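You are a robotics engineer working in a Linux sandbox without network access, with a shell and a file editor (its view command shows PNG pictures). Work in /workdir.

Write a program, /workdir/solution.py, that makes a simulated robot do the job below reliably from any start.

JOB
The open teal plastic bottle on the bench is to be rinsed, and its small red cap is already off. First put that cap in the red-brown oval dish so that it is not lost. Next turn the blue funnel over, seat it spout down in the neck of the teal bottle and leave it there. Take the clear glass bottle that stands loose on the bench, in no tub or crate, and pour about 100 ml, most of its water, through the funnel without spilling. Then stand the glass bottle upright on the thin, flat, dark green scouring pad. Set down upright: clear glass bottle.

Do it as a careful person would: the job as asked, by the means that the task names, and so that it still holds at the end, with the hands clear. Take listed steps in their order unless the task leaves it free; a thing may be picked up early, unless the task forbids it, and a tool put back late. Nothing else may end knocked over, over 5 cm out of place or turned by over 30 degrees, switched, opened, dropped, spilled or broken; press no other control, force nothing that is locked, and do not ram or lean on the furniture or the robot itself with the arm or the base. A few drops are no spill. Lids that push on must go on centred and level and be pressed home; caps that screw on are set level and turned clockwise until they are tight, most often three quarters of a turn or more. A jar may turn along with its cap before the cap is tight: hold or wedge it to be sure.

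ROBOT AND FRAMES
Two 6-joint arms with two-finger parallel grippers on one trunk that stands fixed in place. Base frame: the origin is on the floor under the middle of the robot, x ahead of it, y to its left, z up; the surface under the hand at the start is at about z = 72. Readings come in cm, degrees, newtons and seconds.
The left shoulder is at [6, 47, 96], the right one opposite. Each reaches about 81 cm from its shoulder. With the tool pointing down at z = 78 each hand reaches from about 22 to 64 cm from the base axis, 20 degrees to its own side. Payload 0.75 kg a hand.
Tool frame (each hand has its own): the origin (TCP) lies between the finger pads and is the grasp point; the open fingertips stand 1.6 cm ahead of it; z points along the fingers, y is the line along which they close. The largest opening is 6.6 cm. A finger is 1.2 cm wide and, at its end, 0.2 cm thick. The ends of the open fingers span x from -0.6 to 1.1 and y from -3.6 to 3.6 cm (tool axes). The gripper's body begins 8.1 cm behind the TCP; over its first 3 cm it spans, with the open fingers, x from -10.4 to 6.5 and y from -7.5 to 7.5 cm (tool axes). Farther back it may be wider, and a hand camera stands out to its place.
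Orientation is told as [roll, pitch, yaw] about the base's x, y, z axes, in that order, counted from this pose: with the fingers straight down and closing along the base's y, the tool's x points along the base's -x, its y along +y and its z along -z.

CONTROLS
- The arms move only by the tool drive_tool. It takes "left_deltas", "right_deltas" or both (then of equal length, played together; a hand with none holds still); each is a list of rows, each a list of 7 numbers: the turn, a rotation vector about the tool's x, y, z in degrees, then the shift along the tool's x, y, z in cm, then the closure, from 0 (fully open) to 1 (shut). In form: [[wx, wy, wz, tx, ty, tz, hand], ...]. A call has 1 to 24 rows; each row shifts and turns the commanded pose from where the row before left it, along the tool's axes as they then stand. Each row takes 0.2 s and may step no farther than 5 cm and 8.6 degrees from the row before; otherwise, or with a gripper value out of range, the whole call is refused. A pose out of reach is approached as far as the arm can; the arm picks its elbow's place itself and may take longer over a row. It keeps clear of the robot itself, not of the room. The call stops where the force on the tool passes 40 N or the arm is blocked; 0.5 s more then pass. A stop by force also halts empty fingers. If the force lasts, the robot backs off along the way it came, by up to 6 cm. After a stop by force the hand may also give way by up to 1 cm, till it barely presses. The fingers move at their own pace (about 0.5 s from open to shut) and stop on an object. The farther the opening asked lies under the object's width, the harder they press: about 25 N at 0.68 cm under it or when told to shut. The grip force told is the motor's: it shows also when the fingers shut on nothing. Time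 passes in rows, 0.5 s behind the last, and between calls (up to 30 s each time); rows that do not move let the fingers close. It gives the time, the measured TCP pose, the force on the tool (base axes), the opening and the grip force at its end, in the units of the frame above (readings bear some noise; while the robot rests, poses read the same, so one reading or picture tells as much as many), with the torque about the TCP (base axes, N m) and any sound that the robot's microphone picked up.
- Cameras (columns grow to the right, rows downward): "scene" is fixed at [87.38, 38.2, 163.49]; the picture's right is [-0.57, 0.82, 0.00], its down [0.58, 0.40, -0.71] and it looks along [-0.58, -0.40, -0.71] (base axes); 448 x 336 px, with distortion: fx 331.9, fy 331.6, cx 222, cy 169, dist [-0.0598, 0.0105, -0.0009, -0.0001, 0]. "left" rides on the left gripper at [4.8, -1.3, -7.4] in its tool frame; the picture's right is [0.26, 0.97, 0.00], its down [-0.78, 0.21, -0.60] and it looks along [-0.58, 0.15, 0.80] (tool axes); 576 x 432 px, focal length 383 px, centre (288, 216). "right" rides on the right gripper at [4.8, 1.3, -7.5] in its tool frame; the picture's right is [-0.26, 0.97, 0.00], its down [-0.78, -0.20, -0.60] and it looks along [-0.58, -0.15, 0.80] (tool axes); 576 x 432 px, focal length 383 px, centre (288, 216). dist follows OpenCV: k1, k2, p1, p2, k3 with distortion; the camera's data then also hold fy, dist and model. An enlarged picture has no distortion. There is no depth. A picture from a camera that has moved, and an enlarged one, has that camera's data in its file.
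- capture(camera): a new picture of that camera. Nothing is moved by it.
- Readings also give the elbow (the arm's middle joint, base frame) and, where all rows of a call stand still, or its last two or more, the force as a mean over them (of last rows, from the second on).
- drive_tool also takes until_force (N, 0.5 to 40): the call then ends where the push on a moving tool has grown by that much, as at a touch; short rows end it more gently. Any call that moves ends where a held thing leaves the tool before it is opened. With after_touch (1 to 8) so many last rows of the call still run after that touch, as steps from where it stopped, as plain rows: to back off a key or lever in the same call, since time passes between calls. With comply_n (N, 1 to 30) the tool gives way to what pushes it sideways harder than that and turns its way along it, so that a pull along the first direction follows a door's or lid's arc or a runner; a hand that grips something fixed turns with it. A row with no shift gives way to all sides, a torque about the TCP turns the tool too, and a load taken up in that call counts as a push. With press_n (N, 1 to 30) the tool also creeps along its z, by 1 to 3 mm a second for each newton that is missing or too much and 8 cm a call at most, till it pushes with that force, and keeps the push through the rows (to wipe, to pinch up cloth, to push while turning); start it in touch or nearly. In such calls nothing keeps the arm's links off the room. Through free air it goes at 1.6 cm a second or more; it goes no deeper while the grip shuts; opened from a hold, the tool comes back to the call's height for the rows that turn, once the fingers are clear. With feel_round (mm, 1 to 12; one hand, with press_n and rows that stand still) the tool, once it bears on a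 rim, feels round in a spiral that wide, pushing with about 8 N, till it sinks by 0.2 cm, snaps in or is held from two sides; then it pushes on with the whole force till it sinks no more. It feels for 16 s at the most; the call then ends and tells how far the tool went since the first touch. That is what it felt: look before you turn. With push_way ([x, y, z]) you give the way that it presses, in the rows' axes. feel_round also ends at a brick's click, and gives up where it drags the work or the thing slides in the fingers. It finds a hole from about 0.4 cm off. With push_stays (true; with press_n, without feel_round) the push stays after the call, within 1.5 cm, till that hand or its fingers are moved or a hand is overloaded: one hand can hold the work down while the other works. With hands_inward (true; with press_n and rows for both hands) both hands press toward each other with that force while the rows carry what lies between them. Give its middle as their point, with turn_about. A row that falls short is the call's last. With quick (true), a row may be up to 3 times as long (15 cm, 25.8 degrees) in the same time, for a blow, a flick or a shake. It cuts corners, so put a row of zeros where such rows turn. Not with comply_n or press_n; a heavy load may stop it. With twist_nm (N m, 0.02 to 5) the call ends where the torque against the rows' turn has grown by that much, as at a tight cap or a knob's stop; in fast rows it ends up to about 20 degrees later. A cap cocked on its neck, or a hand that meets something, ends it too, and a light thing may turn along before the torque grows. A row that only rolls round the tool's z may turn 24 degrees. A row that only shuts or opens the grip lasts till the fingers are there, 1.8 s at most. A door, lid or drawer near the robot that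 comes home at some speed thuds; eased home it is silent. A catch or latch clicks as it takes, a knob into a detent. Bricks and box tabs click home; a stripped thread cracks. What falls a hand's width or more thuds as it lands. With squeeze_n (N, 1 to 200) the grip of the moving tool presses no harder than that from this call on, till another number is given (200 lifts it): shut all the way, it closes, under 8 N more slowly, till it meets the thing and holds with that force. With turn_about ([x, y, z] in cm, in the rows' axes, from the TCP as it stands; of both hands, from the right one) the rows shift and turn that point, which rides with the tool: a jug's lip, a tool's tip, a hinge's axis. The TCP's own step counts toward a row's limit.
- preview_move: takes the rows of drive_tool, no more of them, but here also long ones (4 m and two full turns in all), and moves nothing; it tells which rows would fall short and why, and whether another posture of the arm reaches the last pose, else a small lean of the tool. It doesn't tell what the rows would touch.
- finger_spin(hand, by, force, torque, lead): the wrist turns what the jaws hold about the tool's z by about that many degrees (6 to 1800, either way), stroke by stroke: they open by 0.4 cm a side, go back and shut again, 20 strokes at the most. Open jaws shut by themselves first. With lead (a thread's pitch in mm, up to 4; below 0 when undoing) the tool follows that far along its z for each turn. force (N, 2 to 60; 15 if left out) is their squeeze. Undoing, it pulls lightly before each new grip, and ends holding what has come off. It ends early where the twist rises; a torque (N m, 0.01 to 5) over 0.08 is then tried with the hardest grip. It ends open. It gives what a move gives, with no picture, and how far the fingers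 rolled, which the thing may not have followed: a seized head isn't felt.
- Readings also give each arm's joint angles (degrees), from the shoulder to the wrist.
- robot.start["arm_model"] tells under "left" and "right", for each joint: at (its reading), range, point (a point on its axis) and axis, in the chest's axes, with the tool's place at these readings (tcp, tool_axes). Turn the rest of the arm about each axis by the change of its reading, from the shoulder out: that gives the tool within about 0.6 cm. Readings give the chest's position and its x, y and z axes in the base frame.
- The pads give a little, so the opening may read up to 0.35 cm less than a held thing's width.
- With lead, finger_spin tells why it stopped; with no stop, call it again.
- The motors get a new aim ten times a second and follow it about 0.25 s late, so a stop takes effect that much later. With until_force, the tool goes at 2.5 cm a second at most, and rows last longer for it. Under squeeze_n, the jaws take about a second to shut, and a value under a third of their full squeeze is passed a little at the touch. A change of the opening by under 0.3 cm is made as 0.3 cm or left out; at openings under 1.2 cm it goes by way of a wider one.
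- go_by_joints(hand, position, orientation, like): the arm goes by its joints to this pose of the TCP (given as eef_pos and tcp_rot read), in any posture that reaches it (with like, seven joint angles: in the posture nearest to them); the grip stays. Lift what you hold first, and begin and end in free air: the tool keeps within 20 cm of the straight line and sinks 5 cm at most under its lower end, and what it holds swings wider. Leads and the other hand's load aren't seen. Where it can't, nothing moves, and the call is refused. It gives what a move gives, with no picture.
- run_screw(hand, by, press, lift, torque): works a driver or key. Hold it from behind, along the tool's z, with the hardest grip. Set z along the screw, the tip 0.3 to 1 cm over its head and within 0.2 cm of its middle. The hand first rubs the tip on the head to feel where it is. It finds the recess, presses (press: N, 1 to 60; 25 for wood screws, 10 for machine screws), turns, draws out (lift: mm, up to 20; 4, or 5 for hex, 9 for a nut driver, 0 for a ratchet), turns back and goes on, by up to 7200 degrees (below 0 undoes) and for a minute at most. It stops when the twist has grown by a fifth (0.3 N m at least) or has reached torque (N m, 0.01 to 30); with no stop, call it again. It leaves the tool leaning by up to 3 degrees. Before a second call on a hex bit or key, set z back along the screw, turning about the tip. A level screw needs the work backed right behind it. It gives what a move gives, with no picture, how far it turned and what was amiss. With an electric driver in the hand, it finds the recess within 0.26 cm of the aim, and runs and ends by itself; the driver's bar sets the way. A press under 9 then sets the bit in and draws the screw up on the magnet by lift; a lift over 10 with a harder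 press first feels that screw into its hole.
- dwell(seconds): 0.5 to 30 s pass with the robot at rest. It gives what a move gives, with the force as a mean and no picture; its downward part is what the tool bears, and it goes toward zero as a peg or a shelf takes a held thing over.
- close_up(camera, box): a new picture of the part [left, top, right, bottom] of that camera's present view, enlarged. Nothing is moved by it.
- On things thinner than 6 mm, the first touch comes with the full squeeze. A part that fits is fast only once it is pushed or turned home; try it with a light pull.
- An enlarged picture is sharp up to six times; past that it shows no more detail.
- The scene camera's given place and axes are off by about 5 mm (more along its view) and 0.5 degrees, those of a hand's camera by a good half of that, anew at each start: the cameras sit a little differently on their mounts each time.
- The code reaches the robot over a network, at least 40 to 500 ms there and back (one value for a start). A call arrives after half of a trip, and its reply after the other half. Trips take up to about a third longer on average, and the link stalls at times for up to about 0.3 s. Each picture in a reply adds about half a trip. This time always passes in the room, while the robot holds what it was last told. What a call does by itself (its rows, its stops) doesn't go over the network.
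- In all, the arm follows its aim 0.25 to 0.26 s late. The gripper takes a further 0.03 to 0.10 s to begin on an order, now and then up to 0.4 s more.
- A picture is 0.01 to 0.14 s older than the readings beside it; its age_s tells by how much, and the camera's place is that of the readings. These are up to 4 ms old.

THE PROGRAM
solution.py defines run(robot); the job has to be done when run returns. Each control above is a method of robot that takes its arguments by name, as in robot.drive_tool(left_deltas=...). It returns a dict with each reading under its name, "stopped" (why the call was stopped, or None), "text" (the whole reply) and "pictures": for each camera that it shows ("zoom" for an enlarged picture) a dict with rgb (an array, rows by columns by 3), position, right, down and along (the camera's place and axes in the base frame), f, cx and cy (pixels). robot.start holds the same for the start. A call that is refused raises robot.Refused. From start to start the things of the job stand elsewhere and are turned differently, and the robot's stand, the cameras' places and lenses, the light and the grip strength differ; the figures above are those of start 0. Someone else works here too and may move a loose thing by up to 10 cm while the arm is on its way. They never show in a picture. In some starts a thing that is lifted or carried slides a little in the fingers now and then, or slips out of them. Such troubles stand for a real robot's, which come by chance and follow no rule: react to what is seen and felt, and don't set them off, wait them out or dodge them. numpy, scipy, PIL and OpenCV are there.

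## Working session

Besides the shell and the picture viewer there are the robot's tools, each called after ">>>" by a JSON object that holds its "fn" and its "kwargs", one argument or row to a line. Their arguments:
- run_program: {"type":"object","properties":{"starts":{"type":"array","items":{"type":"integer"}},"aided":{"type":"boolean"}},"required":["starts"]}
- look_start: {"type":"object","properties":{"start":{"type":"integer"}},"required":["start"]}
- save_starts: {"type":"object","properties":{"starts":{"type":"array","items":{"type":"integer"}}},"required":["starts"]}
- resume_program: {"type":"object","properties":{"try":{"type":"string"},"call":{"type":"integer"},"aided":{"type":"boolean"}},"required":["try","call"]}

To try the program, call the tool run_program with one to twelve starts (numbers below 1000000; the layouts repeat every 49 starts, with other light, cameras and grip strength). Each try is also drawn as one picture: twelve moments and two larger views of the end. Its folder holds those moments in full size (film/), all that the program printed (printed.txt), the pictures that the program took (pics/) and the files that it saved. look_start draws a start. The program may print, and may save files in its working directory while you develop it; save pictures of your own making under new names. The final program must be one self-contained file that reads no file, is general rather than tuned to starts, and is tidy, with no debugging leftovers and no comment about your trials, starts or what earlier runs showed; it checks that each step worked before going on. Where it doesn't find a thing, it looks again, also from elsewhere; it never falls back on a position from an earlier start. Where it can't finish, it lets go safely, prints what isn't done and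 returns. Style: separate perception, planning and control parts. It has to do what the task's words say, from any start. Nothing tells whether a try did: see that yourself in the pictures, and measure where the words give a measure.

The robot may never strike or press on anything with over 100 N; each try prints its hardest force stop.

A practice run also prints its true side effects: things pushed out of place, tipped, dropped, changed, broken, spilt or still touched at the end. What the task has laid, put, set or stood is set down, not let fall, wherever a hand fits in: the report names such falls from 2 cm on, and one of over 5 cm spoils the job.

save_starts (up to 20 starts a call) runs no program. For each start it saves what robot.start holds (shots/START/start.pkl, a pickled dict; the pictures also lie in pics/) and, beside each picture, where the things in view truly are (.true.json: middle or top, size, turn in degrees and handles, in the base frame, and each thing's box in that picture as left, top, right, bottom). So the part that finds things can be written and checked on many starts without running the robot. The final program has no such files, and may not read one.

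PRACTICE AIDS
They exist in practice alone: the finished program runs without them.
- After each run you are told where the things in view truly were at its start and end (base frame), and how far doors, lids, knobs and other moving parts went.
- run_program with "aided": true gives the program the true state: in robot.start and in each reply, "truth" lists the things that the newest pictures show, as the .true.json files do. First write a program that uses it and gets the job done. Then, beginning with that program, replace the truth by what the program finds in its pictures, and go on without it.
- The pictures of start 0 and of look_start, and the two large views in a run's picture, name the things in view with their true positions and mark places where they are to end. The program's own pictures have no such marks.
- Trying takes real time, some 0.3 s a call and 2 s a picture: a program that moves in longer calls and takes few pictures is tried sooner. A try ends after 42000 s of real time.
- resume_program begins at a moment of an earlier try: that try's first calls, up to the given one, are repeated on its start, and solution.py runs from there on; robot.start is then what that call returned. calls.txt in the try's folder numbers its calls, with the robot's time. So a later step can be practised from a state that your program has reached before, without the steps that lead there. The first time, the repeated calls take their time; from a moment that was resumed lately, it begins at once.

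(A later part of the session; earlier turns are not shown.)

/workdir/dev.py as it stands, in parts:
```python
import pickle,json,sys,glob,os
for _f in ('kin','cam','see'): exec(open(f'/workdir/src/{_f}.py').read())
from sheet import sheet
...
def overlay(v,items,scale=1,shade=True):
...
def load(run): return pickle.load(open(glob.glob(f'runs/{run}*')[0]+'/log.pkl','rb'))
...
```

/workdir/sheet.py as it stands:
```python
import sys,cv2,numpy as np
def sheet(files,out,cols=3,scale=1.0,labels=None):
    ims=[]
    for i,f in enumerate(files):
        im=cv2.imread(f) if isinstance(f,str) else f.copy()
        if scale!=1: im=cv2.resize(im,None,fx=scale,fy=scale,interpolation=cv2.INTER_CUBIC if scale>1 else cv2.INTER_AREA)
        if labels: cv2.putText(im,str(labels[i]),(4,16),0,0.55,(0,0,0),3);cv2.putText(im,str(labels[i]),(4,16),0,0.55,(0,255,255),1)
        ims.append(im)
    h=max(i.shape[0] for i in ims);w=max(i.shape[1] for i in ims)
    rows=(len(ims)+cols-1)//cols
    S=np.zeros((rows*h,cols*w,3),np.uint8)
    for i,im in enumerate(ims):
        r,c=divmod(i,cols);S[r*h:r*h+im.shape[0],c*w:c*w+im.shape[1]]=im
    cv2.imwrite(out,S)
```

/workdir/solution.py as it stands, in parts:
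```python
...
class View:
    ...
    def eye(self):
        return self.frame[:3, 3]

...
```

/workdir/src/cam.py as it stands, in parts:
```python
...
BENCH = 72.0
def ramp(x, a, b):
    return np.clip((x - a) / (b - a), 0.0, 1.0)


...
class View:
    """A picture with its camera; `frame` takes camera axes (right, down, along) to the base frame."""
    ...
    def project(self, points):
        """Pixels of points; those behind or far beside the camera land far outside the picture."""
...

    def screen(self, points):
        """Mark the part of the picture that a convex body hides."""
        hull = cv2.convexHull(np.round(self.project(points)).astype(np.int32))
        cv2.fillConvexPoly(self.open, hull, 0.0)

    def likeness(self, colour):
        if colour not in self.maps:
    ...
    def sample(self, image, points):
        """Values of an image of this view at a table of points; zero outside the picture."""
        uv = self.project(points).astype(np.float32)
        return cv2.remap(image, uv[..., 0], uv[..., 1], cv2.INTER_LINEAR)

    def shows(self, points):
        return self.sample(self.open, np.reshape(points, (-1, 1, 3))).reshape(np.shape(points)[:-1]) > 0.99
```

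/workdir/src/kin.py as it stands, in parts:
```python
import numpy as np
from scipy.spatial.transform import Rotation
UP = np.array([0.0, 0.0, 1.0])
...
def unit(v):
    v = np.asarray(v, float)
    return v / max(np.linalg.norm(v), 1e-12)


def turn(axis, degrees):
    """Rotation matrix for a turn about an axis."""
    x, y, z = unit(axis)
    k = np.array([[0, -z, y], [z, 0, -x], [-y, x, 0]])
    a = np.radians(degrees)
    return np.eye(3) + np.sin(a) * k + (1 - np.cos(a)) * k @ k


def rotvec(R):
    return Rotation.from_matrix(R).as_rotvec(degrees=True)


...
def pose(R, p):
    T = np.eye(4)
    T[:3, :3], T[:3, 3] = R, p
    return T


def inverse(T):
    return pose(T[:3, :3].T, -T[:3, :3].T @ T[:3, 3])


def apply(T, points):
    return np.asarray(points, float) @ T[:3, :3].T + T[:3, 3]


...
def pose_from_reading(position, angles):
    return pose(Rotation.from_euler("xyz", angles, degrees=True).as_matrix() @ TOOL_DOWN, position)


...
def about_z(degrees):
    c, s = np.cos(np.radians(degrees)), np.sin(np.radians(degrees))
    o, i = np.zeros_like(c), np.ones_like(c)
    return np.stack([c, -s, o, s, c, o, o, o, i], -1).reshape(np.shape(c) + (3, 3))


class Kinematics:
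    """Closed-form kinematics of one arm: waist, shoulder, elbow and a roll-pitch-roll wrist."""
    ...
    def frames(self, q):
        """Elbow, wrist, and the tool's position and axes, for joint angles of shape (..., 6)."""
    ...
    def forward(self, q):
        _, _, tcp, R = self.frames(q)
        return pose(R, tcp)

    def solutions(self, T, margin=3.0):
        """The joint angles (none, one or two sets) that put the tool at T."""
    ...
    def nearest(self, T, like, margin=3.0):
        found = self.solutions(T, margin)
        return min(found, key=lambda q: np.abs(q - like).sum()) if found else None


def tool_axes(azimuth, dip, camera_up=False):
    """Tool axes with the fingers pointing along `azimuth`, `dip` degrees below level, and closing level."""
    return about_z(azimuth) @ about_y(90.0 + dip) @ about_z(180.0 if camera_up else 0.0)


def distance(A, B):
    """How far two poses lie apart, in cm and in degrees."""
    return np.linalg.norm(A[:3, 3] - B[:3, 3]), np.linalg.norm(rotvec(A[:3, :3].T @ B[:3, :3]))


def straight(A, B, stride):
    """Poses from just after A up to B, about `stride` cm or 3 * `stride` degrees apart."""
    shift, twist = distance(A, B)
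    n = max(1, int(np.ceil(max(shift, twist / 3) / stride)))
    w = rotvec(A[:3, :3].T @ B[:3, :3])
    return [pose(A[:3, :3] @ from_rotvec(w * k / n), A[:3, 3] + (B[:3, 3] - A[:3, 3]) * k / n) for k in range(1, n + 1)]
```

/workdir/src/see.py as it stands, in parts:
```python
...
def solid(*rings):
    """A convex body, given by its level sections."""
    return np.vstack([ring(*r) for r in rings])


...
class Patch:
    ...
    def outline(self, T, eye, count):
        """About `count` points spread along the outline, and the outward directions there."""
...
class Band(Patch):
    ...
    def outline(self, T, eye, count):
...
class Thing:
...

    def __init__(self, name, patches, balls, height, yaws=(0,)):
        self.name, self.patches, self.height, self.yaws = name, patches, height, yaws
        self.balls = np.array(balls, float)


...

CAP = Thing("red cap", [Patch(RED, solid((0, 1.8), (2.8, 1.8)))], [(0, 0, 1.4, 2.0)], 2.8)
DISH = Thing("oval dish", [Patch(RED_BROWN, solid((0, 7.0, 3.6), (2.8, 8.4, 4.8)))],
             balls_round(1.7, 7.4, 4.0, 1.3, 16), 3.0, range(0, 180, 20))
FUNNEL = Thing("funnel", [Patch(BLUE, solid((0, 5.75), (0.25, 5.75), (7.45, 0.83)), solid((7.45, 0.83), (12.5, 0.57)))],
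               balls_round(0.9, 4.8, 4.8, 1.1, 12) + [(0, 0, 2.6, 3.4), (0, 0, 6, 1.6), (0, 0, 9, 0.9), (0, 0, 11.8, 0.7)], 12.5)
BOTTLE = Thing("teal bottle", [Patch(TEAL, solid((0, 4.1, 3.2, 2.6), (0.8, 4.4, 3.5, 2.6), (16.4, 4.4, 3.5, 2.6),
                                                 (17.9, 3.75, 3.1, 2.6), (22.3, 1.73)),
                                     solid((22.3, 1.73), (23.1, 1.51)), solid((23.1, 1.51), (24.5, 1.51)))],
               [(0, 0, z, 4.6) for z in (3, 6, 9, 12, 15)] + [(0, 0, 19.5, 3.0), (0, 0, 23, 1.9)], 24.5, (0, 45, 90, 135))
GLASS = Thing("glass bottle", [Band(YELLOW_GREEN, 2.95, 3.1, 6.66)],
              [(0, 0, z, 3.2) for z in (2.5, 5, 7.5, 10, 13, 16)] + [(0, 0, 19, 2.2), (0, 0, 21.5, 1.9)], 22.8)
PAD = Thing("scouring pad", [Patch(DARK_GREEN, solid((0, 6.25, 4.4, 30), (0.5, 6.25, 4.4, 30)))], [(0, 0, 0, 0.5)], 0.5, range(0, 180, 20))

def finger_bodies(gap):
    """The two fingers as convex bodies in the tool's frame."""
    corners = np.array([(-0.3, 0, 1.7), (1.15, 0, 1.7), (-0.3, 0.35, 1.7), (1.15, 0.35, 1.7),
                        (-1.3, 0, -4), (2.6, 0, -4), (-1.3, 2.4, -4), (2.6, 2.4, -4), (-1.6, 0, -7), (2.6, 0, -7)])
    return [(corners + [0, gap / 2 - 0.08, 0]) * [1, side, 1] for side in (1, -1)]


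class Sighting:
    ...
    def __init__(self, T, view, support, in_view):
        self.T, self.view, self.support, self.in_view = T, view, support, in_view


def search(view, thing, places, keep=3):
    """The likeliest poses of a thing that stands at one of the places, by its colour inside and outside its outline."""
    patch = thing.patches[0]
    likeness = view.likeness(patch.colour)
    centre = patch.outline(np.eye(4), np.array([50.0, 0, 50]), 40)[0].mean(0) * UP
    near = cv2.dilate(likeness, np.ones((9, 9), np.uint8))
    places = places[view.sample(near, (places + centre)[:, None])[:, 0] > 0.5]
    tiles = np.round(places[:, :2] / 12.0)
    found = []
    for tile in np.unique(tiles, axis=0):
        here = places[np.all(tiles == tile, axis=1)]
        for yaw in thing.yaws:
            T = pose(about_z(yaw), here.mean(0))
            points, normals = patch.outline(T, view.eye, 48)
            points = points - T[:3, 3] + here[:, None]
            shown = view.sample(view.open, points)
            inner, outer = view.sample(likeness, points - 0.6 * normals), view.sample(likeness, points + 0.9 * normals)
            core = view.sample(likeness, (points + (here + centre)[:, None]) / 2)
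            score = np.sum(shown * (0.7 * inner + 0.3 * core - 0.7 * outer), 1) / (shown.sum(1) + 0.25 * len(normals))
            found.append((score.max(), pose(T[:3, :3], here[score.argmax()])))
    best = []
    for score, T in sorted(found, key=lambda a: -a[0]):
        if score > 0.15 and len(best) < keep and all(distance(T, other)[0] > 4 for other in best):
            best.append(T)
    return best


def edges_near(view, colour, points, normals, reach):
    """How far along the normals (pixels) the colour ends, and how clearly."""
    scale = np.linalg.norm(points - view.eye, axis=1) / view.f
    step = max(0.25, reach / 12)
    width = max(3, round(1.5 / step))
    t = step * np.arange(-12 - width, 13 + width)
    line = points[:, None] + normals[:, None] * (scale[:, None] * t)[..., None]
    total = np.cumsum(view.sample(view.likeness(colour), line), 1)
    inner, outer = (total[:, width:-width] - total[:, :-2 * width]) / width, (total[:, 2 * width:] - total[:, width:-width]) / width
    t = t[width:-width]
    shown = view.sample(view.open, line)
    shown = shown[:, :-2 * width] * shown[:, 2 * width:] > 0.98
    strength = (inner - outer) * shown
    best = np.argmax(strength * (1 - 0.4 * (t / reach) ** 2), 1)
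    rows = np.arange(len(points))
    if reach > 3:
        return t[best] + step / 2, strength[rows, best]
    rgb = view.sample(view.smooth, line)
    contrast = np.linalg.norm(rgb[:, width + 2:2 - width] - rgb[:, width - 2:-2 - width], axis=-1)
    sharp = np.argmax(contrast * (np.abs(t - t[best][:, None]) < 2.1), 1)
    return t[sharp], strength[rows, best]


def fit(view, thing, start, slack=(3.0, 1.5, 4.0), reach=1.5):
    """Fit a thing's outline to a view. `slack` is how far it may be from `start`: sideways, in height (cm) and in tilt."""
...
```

View /workdir/tmp/a.png

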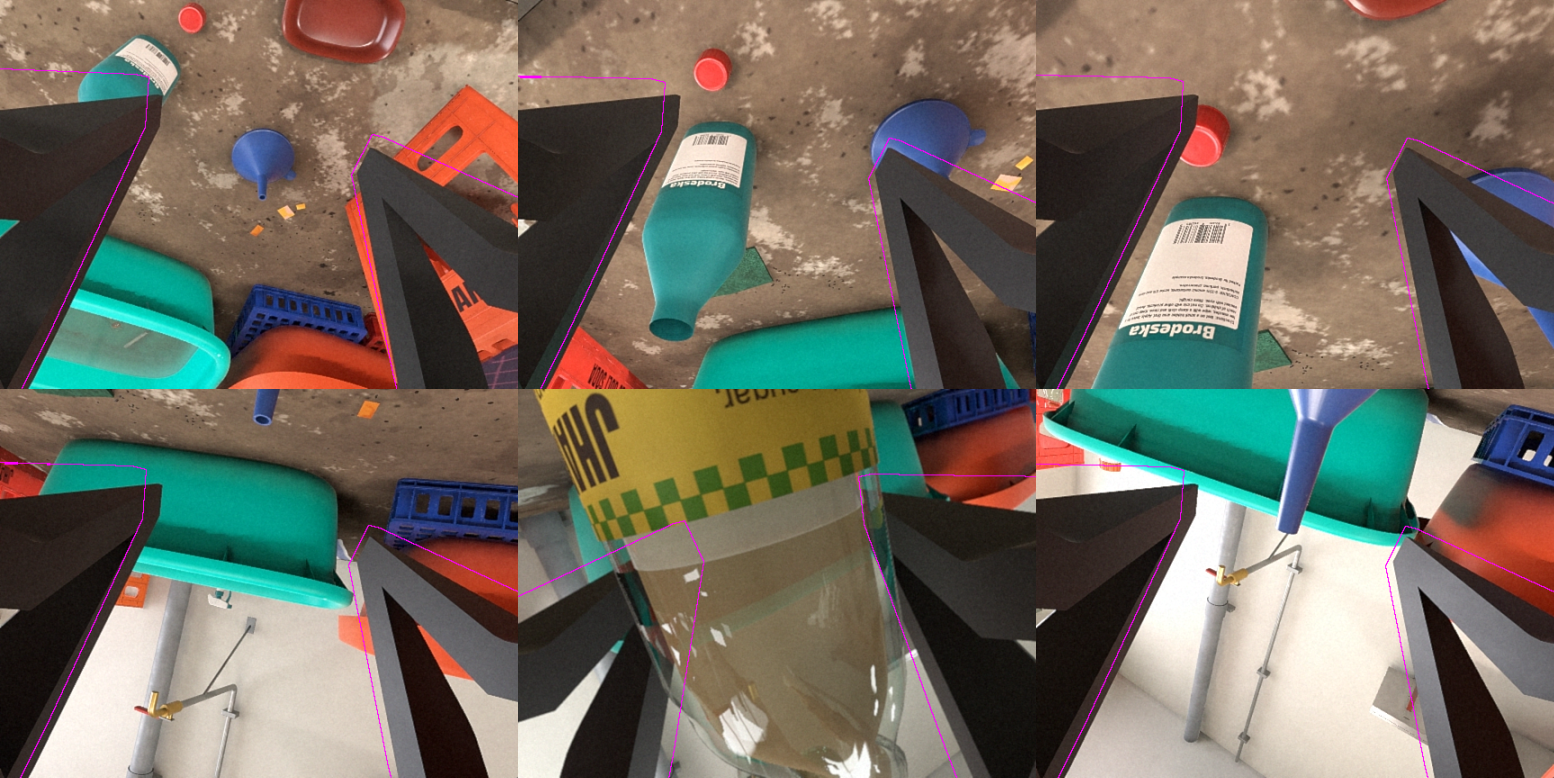

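```bash
cd /workdir; python - <<'E'
s=open('src/cam.py').read()
s=s.replace("""        cv2.fillConvexPoly(self.open, hull, 0.0)
""","""        cv2.fillConvexPoly(self.open, hull, 0.0)
        cv2.polylines(self.open, [hull], True, 0.0, 2 * margin + 1)
""").replace("def screen(self, points):","def screen(self, points, margin=10):")
open('src/cam.py','w').write(s)
E
cat > t_scene.py <<'E'
from dev import *
import time
TH=[CAP,DISH,FUNNEL,BOTTLE,GLASS,PAD]; NM=['lid','soap dish','funnel','thick bleach bottle','dirty bottle','scouring pad']
G=np.stack(np.meshgrid(np.arange(18,74,1.),np.arange(-50,54,1.),[72.]),-1).reshape(-1,3)
ims=[]
for s in [int(a) for a in sys.argv[1].split(',')]:
    S=pickle.load(open(f'shots/{s}/start.pkl','rb')); v=View(S['pictures']['scene']); t0=time.time()
    tf=glob.glob(f'shots/{s}/pics/*scene.true.json'); tr={}
    if tf:
        d=json.load(open(tf[0])); d=d if isinstance(d,list) else d['things']; tr={t['name']:t for t in d}
    items=[]; out=f'{s:2d}'
    for th,nm in zip(TH,NM):
        c=[fit(v,th,T,(2,0.5,1)) for T in search(v,th,G)]
        c.sort(key=lambda a:-a.support)
        if not c: out+=' | none'; continue
        items.append((th,c[0].T)); out+=f' | {c[0].support:.2f}/{c[1].support if len(c)>1 else 0:.2f}'
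        if nm in tr:
            e=c[0].T[:2,3]-np.array(tr[nm]['centre'][:2])+(about_z(tr[nm]['yaw'])[:2,0] if nm=='funnel' else 0); out+=f' {e[0]:.1f},{e[1]:.1f}'
    print(out,round(time.time()-t0,1)); 
    u=v.project(np.array([45,0,80.])).astype(int); im=overlay(v,items,2.2); x0=int(np.clip(u[0]*2.2-260,0,im.shape[1]-520)); y0=int(np.clip(u[1]*2.2-170,0,im.shape[0]-340)); ims.append(im[y0:y0+340,x0:x0+520])
sheet(ims[:12],'tmp/a.png',3,1,sys.argv[1].split(','))
E
python t_scene.py 0,5,11,16,23,26,29,31,32,45,48,9
```

```text
 0 | 0.94/0.56 0.6,-0.1 | 0.74/0.43 0.2,-0.0 | 0.95/0.93 0.4,0.0 | 0.80/0.50 0.5,0.0 | 0.78/0.00 1.1,0.4 | 1.00/0.42 0.7,0.1 0.4
 5 | 0.91/0.57 0.5,2.0 | 0.86/0.39 0.1,2.3 | 0.94/0.92 0.1,2.5 | 0.90/0.79 0.3,1.5 | 0.46/0.00 0.1,1.2 | 0.70/0.23 0.5,1.3 0.5
11 | 0.98/0.52 0.0,-0.6 | 0.81/0.37 -0.1,-0.6 | 0.88/0.41 -0.2,-0.5 | 0.78/0.07 0.0,-0.5 | 0.72/0.00 0.7,-0.5 | 0.58/0.37 0.1,-0.2 0.4
16 | 1.00/0.52 0.6,1.0 | 0.73/0.47 0.1,0.9 | 0.89/0.00 0.5,1.0 | 0.83/0.54 0.7,1.0 | 0.72/0.00 0.7,1.2 | 1.00/0.36 0.9,1.4 0.4
23 | 0.95/0.68 0.4,-0.3 | 0.81/0.33 0.5,-0.3 | 0.92/0.23 0.4,-0.2 | 0.85/0.84 0.5,-0.2 | 0.53/0.00 0.0,-0.4 | 0.78/0.41 -0.6,0.0 0.5
26 | 0.96/0.51 -1.2,0.1 | 0.76/0.39 -1.6,0.2 | 0.94/0.12 -1.1,0.2 | 0.84/0.46 -0.9,0.3 | 0.49/0.00 -1.2,-0.1 | 0.97/0.34 -0.8,0.6 0.4
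29 | 0.81/0.49 -0.4,-0.4 | 0.74/0.43 -0.4,-0.3 | 0.95/0.94 -0.6,-0.6 | 0.77/0.40 -0.5,-0.4 | 0.47/0.00 -0.5,-0.6 | 1.00/0.24 -0.5,-0.4 0.4
31 | 0.97/0.51 -0.4,0.0 | 0.61/0.36 -0.7,-0.3 | 0.77/0.15 -0.3,0.2 | 0.77/0.32 -0.3,0.2 | 0.71/0.00 -0.1,0.2 | 0.99/0.39 -0.1,0.5 0.4
32 | 0.88/0.51 1.2,-1.3 | 0.80/0.51 1.0,-1.6 | 0.95/0.00 1.1,-1.2 | 0.81/0.53 1.2,-1.0 | 0.50/0.00 1.7,-1.5 | 0.99/0.57 1.3,-1.1 0.5
45 | 0.67/0.61 -18.5,50.9 | 0.88/0.24 -2.4,-0.0 | 0.82/0.00 -1.7,-0.1 | 0.76/0.74 -1.5,-0.1 | 0.68/0.00 -2.2,-0.2 | 0.96/0.58 -1.6,-0.1 0.4
48 | 0.96/0.62 -1.3,0.6 | 0.81/0.53 -1.0,0.9 | 0.96/0.11 -1.0,0.6 | 0.83/0.83 -1.4,0.4 | 0.54/0.00 -1.7,0.1 | 0.95/0.36 -1.1,0.6 0.4
 9 | 0.97/0.67 | 0.93/0.40 | 0.94/0.94 | 0.77/0.39 | 0.46/0.00 | 1.00/0.40 0.5
```

View /workdir/tmp/a.png

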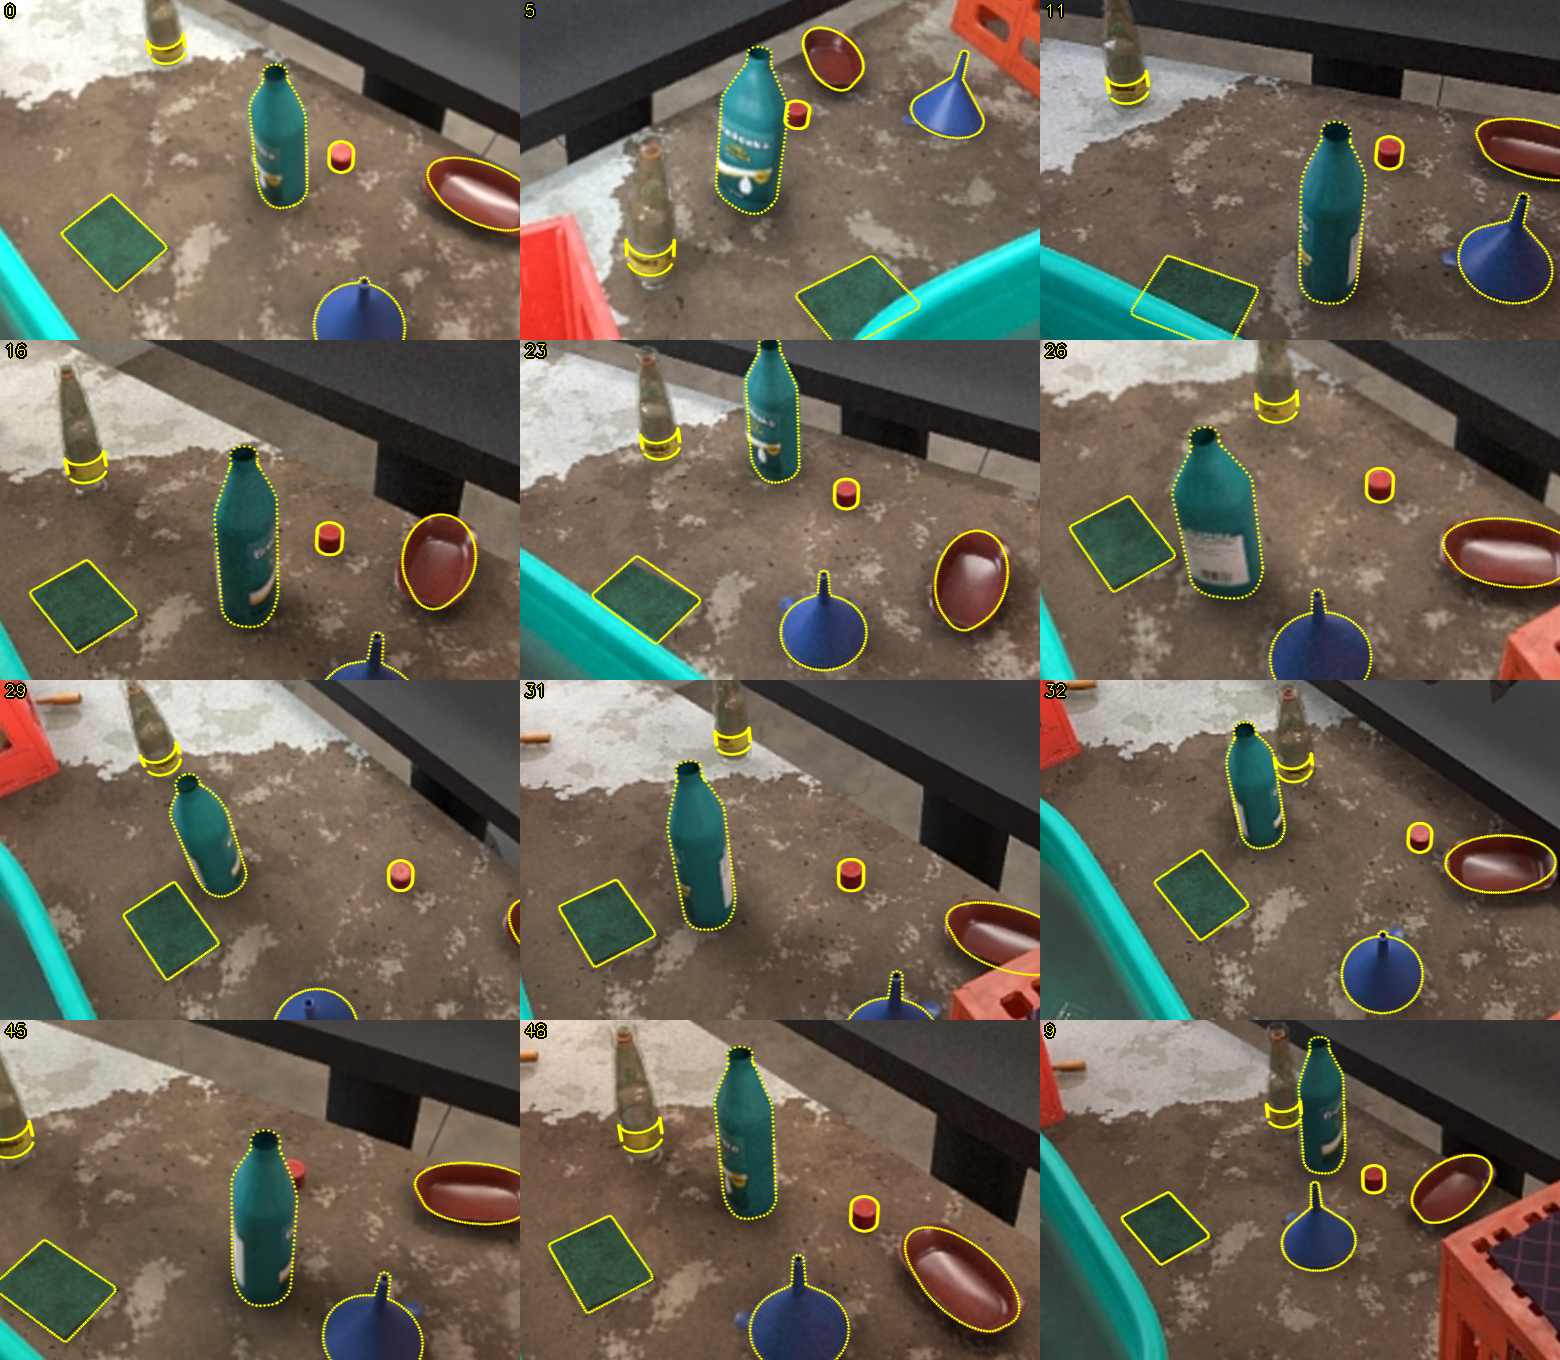

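```bash
cd /workdir
python - <<'E'
s=open('src/see.py').read()
a=s.index('def search('); b=s.index('def edges_near')
s=s[:a]+'''def search(view, thing, places, turns, keep):
    """The likeliest poses among these places and turns, by the thing's colour inside and outside its outline."""
    patch = thing.patches[0]
    likeness = view.likeness(patch.colour)
    tiles = np.round((places - places.mean(0)) / 12.0)
    found = []
    for tile in np.unique(tiles, axis=0):
        here = places[np.all(tiles == tile, axis=1)]
        for R in turns:
            points, normals = patch.outline(pose(R, here.mean(0)), view.eye, 64)
            points, middle = points - here.mean(0), points.mean(0) - here.mean(0)
            tinted = view.sample(likeness, here[:, None] + (points[::4] + middle) / 2).mean(1)
            tinted += view.sample(likeness, here[:, None] + (points - 0.4 * normals)[::2]).mean(1)
            some = here[tinted > 0.1]
            if len(some):
                at = some[:, None] + points
                shown = view.sample(view.open, at)
                inner, outer = view.sample(likeness, at - 0.4 * normals), view.sample(likeness, at + 0.7 * normals)
                core = view.sample(likeness, (at + some[:, None] + middle) / 2)
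                score = np.sum(shown * (0.8 * inner + 0.2 * core - 0.7 * outer), 1) / (shown.sum(1) + 0.15 * len(points))
                found.append((score.max(), pose(R, some[score.argmax()])))
    best = []
    for score, T in sorted(found, key=lambda a: -a[0]):
        if score > 0.12 and len(best) < keep and all(distance(T, other)[0] > 4 for other in best):
            best.append(T)
    return best


'''+s[b:]
s=s.replace("""        self.T, self.view, self.support, self.in_view = T, view, support, in_view
""","""        self.T, self.view, self.support, self.in_view = T, view, support, in_view
        self.range = np.linalg.norm(T[:3, 3] - view.eye)
        self.doubt = 1.3 if view.hand is None else 0.4 + 0.05 * self.range
""")
s=s.replace("solid((0, 7.0, 3.6), (2.8, 8.4, 4.8))","solid((0, 6.8, 3.4, 2.8), (2.8, 8.4, 4.8, 2.8))")
s+='''

def spot(view, thing, places):
    """A sighting of a thing that stands on the bench at one of the places, or None."""
    slack = (3.0, 0.6, 1.0) if view.hand is None else (3.0, 2.0, 4.0)
    seen = [fit(view, thing, T, slack) for T in search(view, thing, places, [about_z(yaw) for yaw in thing.yaws], 3)]
    seen = [s for s in seen if s.support > thing.enough and s.in_view > 0.55 and abs(s.T[2, 3] - BENCH) < 1.5 + 0.07 * s.range]
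    return max(seen, key=lambda s: s.support, default=None)


def track(view, thing, T, spread, turns=None, tilt=4.0):
    """A sighting of a thing within about `spread` cm of where it is expected, or None."""
    steps = np.linspace(-spread, spread, 17)
    across = np.stack(np.meshgrid(steps, steps), -1).reshape(-1, 2) @ view.frame[:3, :2].T
    starts = search(view, thing, T[:3, 3] + across, turns or [T[:3, :3]], 1)
    seen = [fit(view, thing, start, (spread, spread, tilt), 0.6) for start in starts + [T]]
    seen = [s for s in seen if s.support > 0.45 and s.in_view > 0.1 and distance(s.T, T)[0] < 2 * spread + 0.03 * s.range]
    return max(seen, key=lambda s: s.support, default=None)


def bench_grid(xs, ys, step):
    return np.stack(np.meshgrid(np.arange(*xs, step), np.arange(*ys, step), BENCH, indexing="ij"), -1)[:, :, 0]


def find_clutter(views, cells):
    """The bench cells that every view of them shows covered by something large and strongly coloured."""
    seen, bare = np.zeros(cells.shape[:2], bool), np.zeros(cells.shape[:2], bool)
    for view in views:
        vivid = cv2.morphologyEx((view.hsv[1] > 150).astype(np.float32), cv2.MORPH_CLOSE, np.ones((15, 15), np.uint8))
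        shown = view.shows(cells)
        seen |= shown
        bare |= shown & (view.sample(vivid, cells) < 0.5)
    return cv2.morphologyEx((seen & ~bare).astype(np.uint8), cv2.MORPH_OPEN, np.ones((2, 2), np.uint8))
'''
s=s.replace("def __init__(self, name, patches, balls, height, yaws=(0,)):\n        self.name, self.patches, self.height, self.yaws = name, patches, height, yaws","def __init__(self, name, patches, balls, height, yaws=(0,), enough=0.55):\n        self.name, self.patches, self.height, self.yaws, self.enough = name, patches, height, yaws, enough")
s=s.replace("[(0, 0, 1.4, 2.0)], 2.8)","[(0, 0, 1.4, 2.0)], 2.8, enough=0.72)").replace("(0, 0, 21.5, 1.9)], 22.8)","(0, 0, 21.5, 1.9)], 22.8, enough=0.42)")
s=s.replace("def finger_bodies","THINGS = (BOTTLE, GLASS, FUNNEL, DISH, CAP, PAD)\n\n\ndef finger_bodies").replace("range(0, 180, 20))\n\n\nTHINGS","range(0, 180, 20))\nTHINGS")
open('src/see.py','w').write(s)
E
cat > src/plan.py <<'E'
TALL = BENCH + 32.0  # nothing on the bench stands higher
STAND = np.array([17.0, 83.0])  # front and top of the robot's own stand
HAND_BALLS = np.array([(0, 0, -10.5, 3.0), (0, 4.8, -9.8, 2.7), (0, -4.8, -9.8, 2.7), (4.4, 0, -8.6, 2.2),
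                       (-4.5, 0, -10.8, 2.5), (-8.2, 0, -10.4, 2.6), (0, 0, -14.5, 3.6), (0, 0, -19, 3.8)])
FINGER_BALLS = np.array([(0.4, 0.1, 0.6, 0.9), (0.5, 0.7, -2.2, 1.5), (0.6, 1.2, -5.5, 2.1)])


def moved_balls(T, balls):
    return np.c_[apply(T, balls[:, :3]), balls[:, 3]]


def shifted(T, by):
    return pose(T[:3, :3], T[:3, 3] + by)


def turn_onto(a, b):
    """The least turn that takes direction a to direction b."""
    return turn(np.cross(a, b), np.degrees(np.arccos(np.clip(unit(a) @ unit(b), -1, 1))))


def lean(T):
    return np.degrees(np.arccos(np.clip(T[2, 2], -1, 1)))


class Room:
    """Where the things are believed to be, and which parts of the bench are taken by other gear."""

    STEP = 2.0
    CELLS = bench_grid((0, 110), (-90, 90), STEP)

    def __init__(self):
        self.poses, self.doubts = {}, {}
        self.set_clutter(np.ones(self.CELLS.shape[:2], np.uint8))

    def set_clutter(self, taken):
        self.free = np.minimum(cv2.distanceTransform(1 - taken, cv2.DIST_L2, 5), 50) * self.STEP

    def put(self, thing, T, doubt):
        self.poses[thing], self.doubts[thing] = T, doubt

    def place(self, thing):
        return self.poses[thing][:3, 3]

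    def note(self, thing, seen):
        """Take a sighting of a thing on the bench into account; True if the thing has been moved."""
        T = pose(turn_onto(seen.T[:3, 2], UP) @ seen.T[:3, :3], [*seen.T[:2, 3], BENCH])
        moved = thing in self.poses and distance(T, self.poses[thing])[0] > 1.6 * (seen.doubt + self.doubts[thing])
        if moved or seen.doubt <= self.doubts.get(thing, np.inf):
            self.put(thing, T, seen.doubt)
        return moved

    def balls(self, skip=()):
        return np.vstack([np.zeros((0, 4))] + [moved_balls(T, t.balls) for t, T in self.poses.items() if t not in skip])

    def clutter_gap(self, points):
        index = np.moveaxis((points[..., :2] - self.CELLS[0, 0, :2]) / self.STEP, -1, 0)
        return np.hypot(map_coordinates(self.free, index, order=1, mode="nearest"), np.maximum(points[..., 2] - TALL, 0))


def arm_balls(arm, q, loaded=True):
    """Balls round the arm, its hand and its load, for a table of joint angles: centres and radii."""
    fingers = FINGER_BALLS + [0, arm.gap / 2, 0, 0]
    balls = [HAND_BALLS, fingers, fingers * [1, -1, 1, 1]]
    if loaded and arm.load:
        balls.append(moved_balls(arm.hold, arm.load.balls))
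    balls = np.vstack(balls)
    elbow, wrist, tcp, R = arm.kin.frames(q)
    links = [elbow + share * (wrist - elbow) for share in np.linspace(0, 0.84, 6)]
    centres = np.concatenate([np.stack(links, 1), tcp[:, None] + balls[:, :3] @ np.swapaxes(R, 1, 2)], 1)
    return centres, np.r_[np.full(len(links), 4.0), balls[:, 3]]


class Planner:
    """Chooses postures and paths for one arm among the things, the clutter and the other arm."""

    WANTED = np.array([4.0, 4.0, 2.0, 3.0, 7.0])  # cm from: things, other arm, bench, stand, clutter
    NEEDED = np.array([0.2, 1.0, -1.0, 0.0, -1.0])

    def __init__(self, arm, other, room):
        self.arm, self.other, self.room, self.kin = arm, other, room, arm.kin

    def _other_balls(self):
        centres, radii = arm_balls(self.other, self.other.q[None])
        return np.c_[centres[0], radii]

    def gaps(self, q, skip=()):
        """The least clearance from each kind of obstacle over a table of joint angles."""
        centres, radii = arm_balls(self.arm, np.atleast_2d(q))
        x, z = centres[..., 0], centres[..., 2]
        found = []
        for balls in (self.room.balls((*skip, self.arm.load, self.other.load)), self._other_balls()):
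            apart = cdist(centres.reshape(-1, 3), balls[:, :3]) - balls[:, 3]
            found.append(apart.min(1, initial=50.0).reshape(x.shape))
        found += [z - BENCH, np.hypot(np.maximum(x - STAND[0], 0), np.maximum(z - STAND[1], 0)), self.room.clutter_gap(centres)]
        return np.array([(gap - radii).min() for gap in found])

    def hidden(self, eye, points, skip):
        """The share of the points that things or the other arm hide from an eye."""
        balls = np.vstack([self.room.balls((*skip, self.other.load)), self._other_balls()[:20]])
        ways = points - eye
        along = np.clip((balls[:, :3] - eye) @ ways.T / np.sum(ways ** 2, 1), 0, 0.9)
        miss = np.linalg.norm(eye + along[..., None] * ways - balls[:, None, :3], axis=-1)
        return np.mean(np.any(miss < balls[:, 3:], 0))

    def _joint_line(self, first, poses):
        line = [first]
        for T in poses:
            q = self.kin.nearest(T, line[-1])
            if q is None or np.abs(q - line[-1]).max() > 22:
                return None
            line.append(q)
        return np.array(line)

    def _strain(self, line, fine):
        """A cost for postures near a joint's limit, near full stretch or, for fine work, with a straight wrist."""
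        room = np.minimum(line - self.kin.limits[:, 0], self.kin.limits[:, 1] - line).min()
        return (3 * ramp(room, 15, 3) ** 2 + 3 * ramp(line[:, 2].min(), 55, 28) ** 2
                + fine * 5 * ramp(np.abs(line[:, 4]).min(), 28, 5) ** 2)

    def lines(self, options, skip=(), fine=True):
        """For options (cost, key poses, label): the feasible ones as (cost, joint line, label), best first."""
        found = []
        for cost, keys, label in options:
            starts = self.kin.solutions(keys[0])
            if not starts or not self.kin.solutions(keys[-1]):
                continue
            poses = [T for a, b in zip(keys, keys[1:]) for T in straight(a, b, 2.0)]
            for line in filter(lambda line: line is not None, (self._joint_line(q, poses) for q in starts)):
                gaps = self.gaps(line, skip)
                if np.all(gaps > self.NEEDED):
                    crowding = 10 * np.sum(ramp(gaps, self.WANTED, self.NEEDED) ** 2)
                    travel = np.abs(line[0] - self.arm.q).sum() / 200
                    found.append((cost + crowding + travel + self._strain(line, fine), line, label))
        return sorted(found, key=lambda a: a[0])

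    def _raised(self, q):
        """Postures above and drawn back from this one."""
        T = self.kin.forward(q)
        back = unit((self.kin.shoulder - T[:3, 3]) * [1, 1, 0])
        ways = [rise * UP + pull * back for rise in (6, 12, 20, 28, 36) for pull in (0, 10)]
        return [q] + [a for a in (self.kin.nearest(shifted(T, way), q) for way in ways) if a is not None]

    def _leg(self, a, b, least, upright):
        q = np.linspace(a, b, 3 + int(np.abs(b - a).max() / 2.5))
        if upright and (self.kin.frames(q)[3] @ self.arm.hold[:3, 2])[:, 2].min() < np.cos(np.radians(upright)):
            return False
        return np.all(self.gaps(q) >= least)

    def route(self, goal, upright=None):
        """Joint waypoints to a posture, or None. `upright` is how far the load may lean on the way."""
        start = self.arm.q
        at_start, at_goal = (np.minimum(self.gaps(q) - 0.4, self.WANTED) for q in (start, goal))
        outs = [q for q in self._raised(start) if self._leg(start, q, at_start, upright)]
        ins = [q for q in self._raised(goal) if self._leg(q, goal, at_goal, upright)]
        paths = [np.array([start, a, b, goal]) for a in outs for b in ins]
        paths.sort(key=lambda path: np.linalg.norm(np.diff(path, axis=0) * [1, 1, 1, 0.4, 0.4, 0.2], axis=1).sum())
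        for least in (self.WANTED, np.minimum(at_start, at_goal)):
            for path in paths:
                if self._leg(path[1], path[2], least, upright):
                    return path[1:]
        return None

    def choose(self, options, skip=(), fine=True, upright=None):
        """The best option that can be reached from here: the way to its first pose, and its label."""
        for _, line, label in self.lines(options, skip, fine)[:8]:
            path = self.route(line[0], upright)
            if path is not None:
                return path, label
        return None, None

    def viewpoints(self, points, ranges, dips, skip=()):
        """Options that aim the hand's camera at the middle of some points."""
        for azimuth, dip, away in product(range(-120, 121, 15), dips, ranges):
            R = tool_axes(azimuth, dip)
            T = pose(R, np.mean(points, 0) - R @ apply(self.arm.mount, away * unit([0, -0.2, 1])))
            if self.kin.solutions(T):
                blocked = self.hidden(apply(T, self.arm.mount[:3, 3]), np.array(points), skip)
                yield 15 * blocked + abs(away - ranges[0]) / 5 + abs(dip - dips[0]) / 15, [T], T
E
cat > src/arm.py <<'E'
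class Stopped(Exception):
    """A move was cut short."""


class Arm:
    """One arm: follows paths by rows, and trims out the sag and stiction that its readings show."""

    PLAY = np.array([0.12, 0.8, 0.35, 0.1, 0.2, 0.1])  # degrees by which friction holds a joint off its aim
    OPENING = 6.6

    def __init__(self, robot, side):
        self.robot, self.side = robot, side
        self.kin = Kinematics(robot.start["arm_model"][side], np.array(robot.start["chest position"]))
        self._read(robot.start)
        self.mount = inverse(self.pose) @ View(robot.start["pictures"][side]).frame
        self.command, self.closure = self.pose.copy(), 0.0
        self.sag = np.zeros(6)
        self.load, self.hold = None, None  # the thing in the hand and its pose in the tool's frame

    def _read(self, reply):
        self.pose = pose_from_reading(reply[self.side + "_eef_pos"], reply[self.side + "_tcp_rot"])
        self.q = np.array(reply[self.side + "_joint angles"])[Kinematics.JOINTS]
        self.gap = reply[self.side + "_finger_gap"]
        self.time = reply["time"]

    def _aim(self):
        q = self.kin.nearest(self.command, self.q, margin=-20.0)
        return self.q if q is None or np.abs(q - self.q).max() > 12 else q

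    def _drive(self, poses, closures=None, **options):
        rows, before = [], self.command
        for k, T in enumerate(poses):
            step, before = inverse(before) @ T, T
            closure = self.closure if closures is None else closures[k]
            rows.append([float(a) for a in (*rotvec(step[:3, :3]), *step[:3, 3], closure)])
        for k in range(0, len(rows), 24):
            reply = self.robot.drive_tool(**{self.side + "_deltas": rows[k:k + 24]}, **options)
            self._read(reply)
            last = min(k + 24, len(rows)) - 1
            self.command, self.closure = poses[last], rows[last][6]
            if reply["stopped"]:
                self.command = self.pose.copy()
                raise Stopped(reply["stopped"])
        lag = self.q - self._aim()
        self.sag = np.clip(self.sag, lag - self.PLAY, lag + self.PLAY)

    def follow(self, path, speed=3.0, **options):
        """Run through joint waypoints, at most `speed` cm a row, with a soft start and end."""
        corners = np.vstack([self._aim(), path])
        fine = np.vstack([np.linspace(a, b, 2 + int(np.abs(b - a).max() / 0.5)) for a, b in zip(corners, corners[1:])])
        _, _, tcp, R = self.kin.frames(fine)
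        shift = np.linalg.norm(np.diff(tcp, axis=0), axis=1)
        twist = np.degrees(np.linalg.norm(np.diff(R, axis=0), axis=(1, 2)) / np.sqrt(2))
        joint = np.abs(np.diff(fine, axis=0)).max(axis=1)
        run = np.r_[0, np.cumsum(np.maximum(np.maximum(shift, twist / 2.2), joint / 2.5) / speed + 1e-9)]
        count = int(np.ceil(run[-1]))
        pace = np.ones(count) if count < 3 else np.r_[0.3, 0.7, np.ones(count - 2), 0.7, 0.3]
        marks = np.cumsum(pace) / pace.sum() * run[-1]
        joints = np.stack([np.interp(marks, run, column) for column in fine.T], -1)
        self._drive([self.kin.forward(q) for q in joints], **options)

    def travel(self, path, speed=3.0):
        """Follow a planned path and make sure that the arm has ended in the planned posture."""
        self.follow(path, speed)
        if np.abs(self.q - path[-1]).max() > 25:
            raise Stopped("the arm did not reach its posture")

    def _step(self, poses, speed, **options):
        path, q = [], self.q
        for T in poses:
            goal = self.kin.nearest(T, q, margin=0.0)
            if goal is None or np.abs(goal - q).max() > 60:
                raise Stopped("out of reach")
            need, q = goal - q, goal
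            lead = np.where(np.abs(need) > 0.12, np.sign(need) * self.PLAY - self.sag, self._aim() - self.q)
            path.append(goal + np.clip(lead, -5, 5))
        was = self.q
        self.follow(path, speed, **options)
        went = self.q - was
        self.sag = np.where(went * np.sign(need) > 0.25, self.q - self._aim() + np.sign(went) * self.PLAY, self.sag)

    def glide(self, T, speed=1.5, within=0.2, stride=3.0, **options):
        """Go straight to T, by the readings and not just by the command."""
        poses = straight(self.pose, T, stride / 2)
        for k in range(0, len(poses), 2):
            self._step(poses[k:k + 2], speed, **options)
        for _ in range(4):
            shift, twist = distance(self.pose, T)
            if shift < within and twist < 7 * within:
                break
            self._step([T], speed, **options)

    def shift(self, by, speed=1.5, within=1.0, **options):
        self.glide(shifted(self.pose, by), speed, within, **options)

    def set_opening(self, *widths, **options):
        closures = [float(np.clip(1 - width / self.OPENING, 0, 1)) for width in widths]
        self._drive([self.command] * len(widths), closures, **options)

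    def wait(self, seconds):
        self._drive([self.command] * max(1, round(seconds / 0.2)))
E
sed -i 's/^import numpy as np$/from itertools import product\n\nimport cv2\nimport numpy as np\nfrom scipy.ndimage import map_coordinates\nfrom scipy.spatial.distance import cdist/' src/kin.py; sed -i '1,2d' src/cam.py; head -12 src/kin.py; head -3 src/cam.py
sed -i "s/('kin','cam','see')/('kin','cam','see','plan','arm')/" dev.py
```

```text
from itertools import product

import cv2
import numpy as np
from scipy.ndimage import map_coordinates
from scipy.spatial.distance import cdist
from scipy.spatial.transform import Rotation

UP = np.array([0.0, 0.0, 1.0])
TOOL_DOWN = np.diag([-1.0, 1.0, -1.0])


BENCH = 72.0
```

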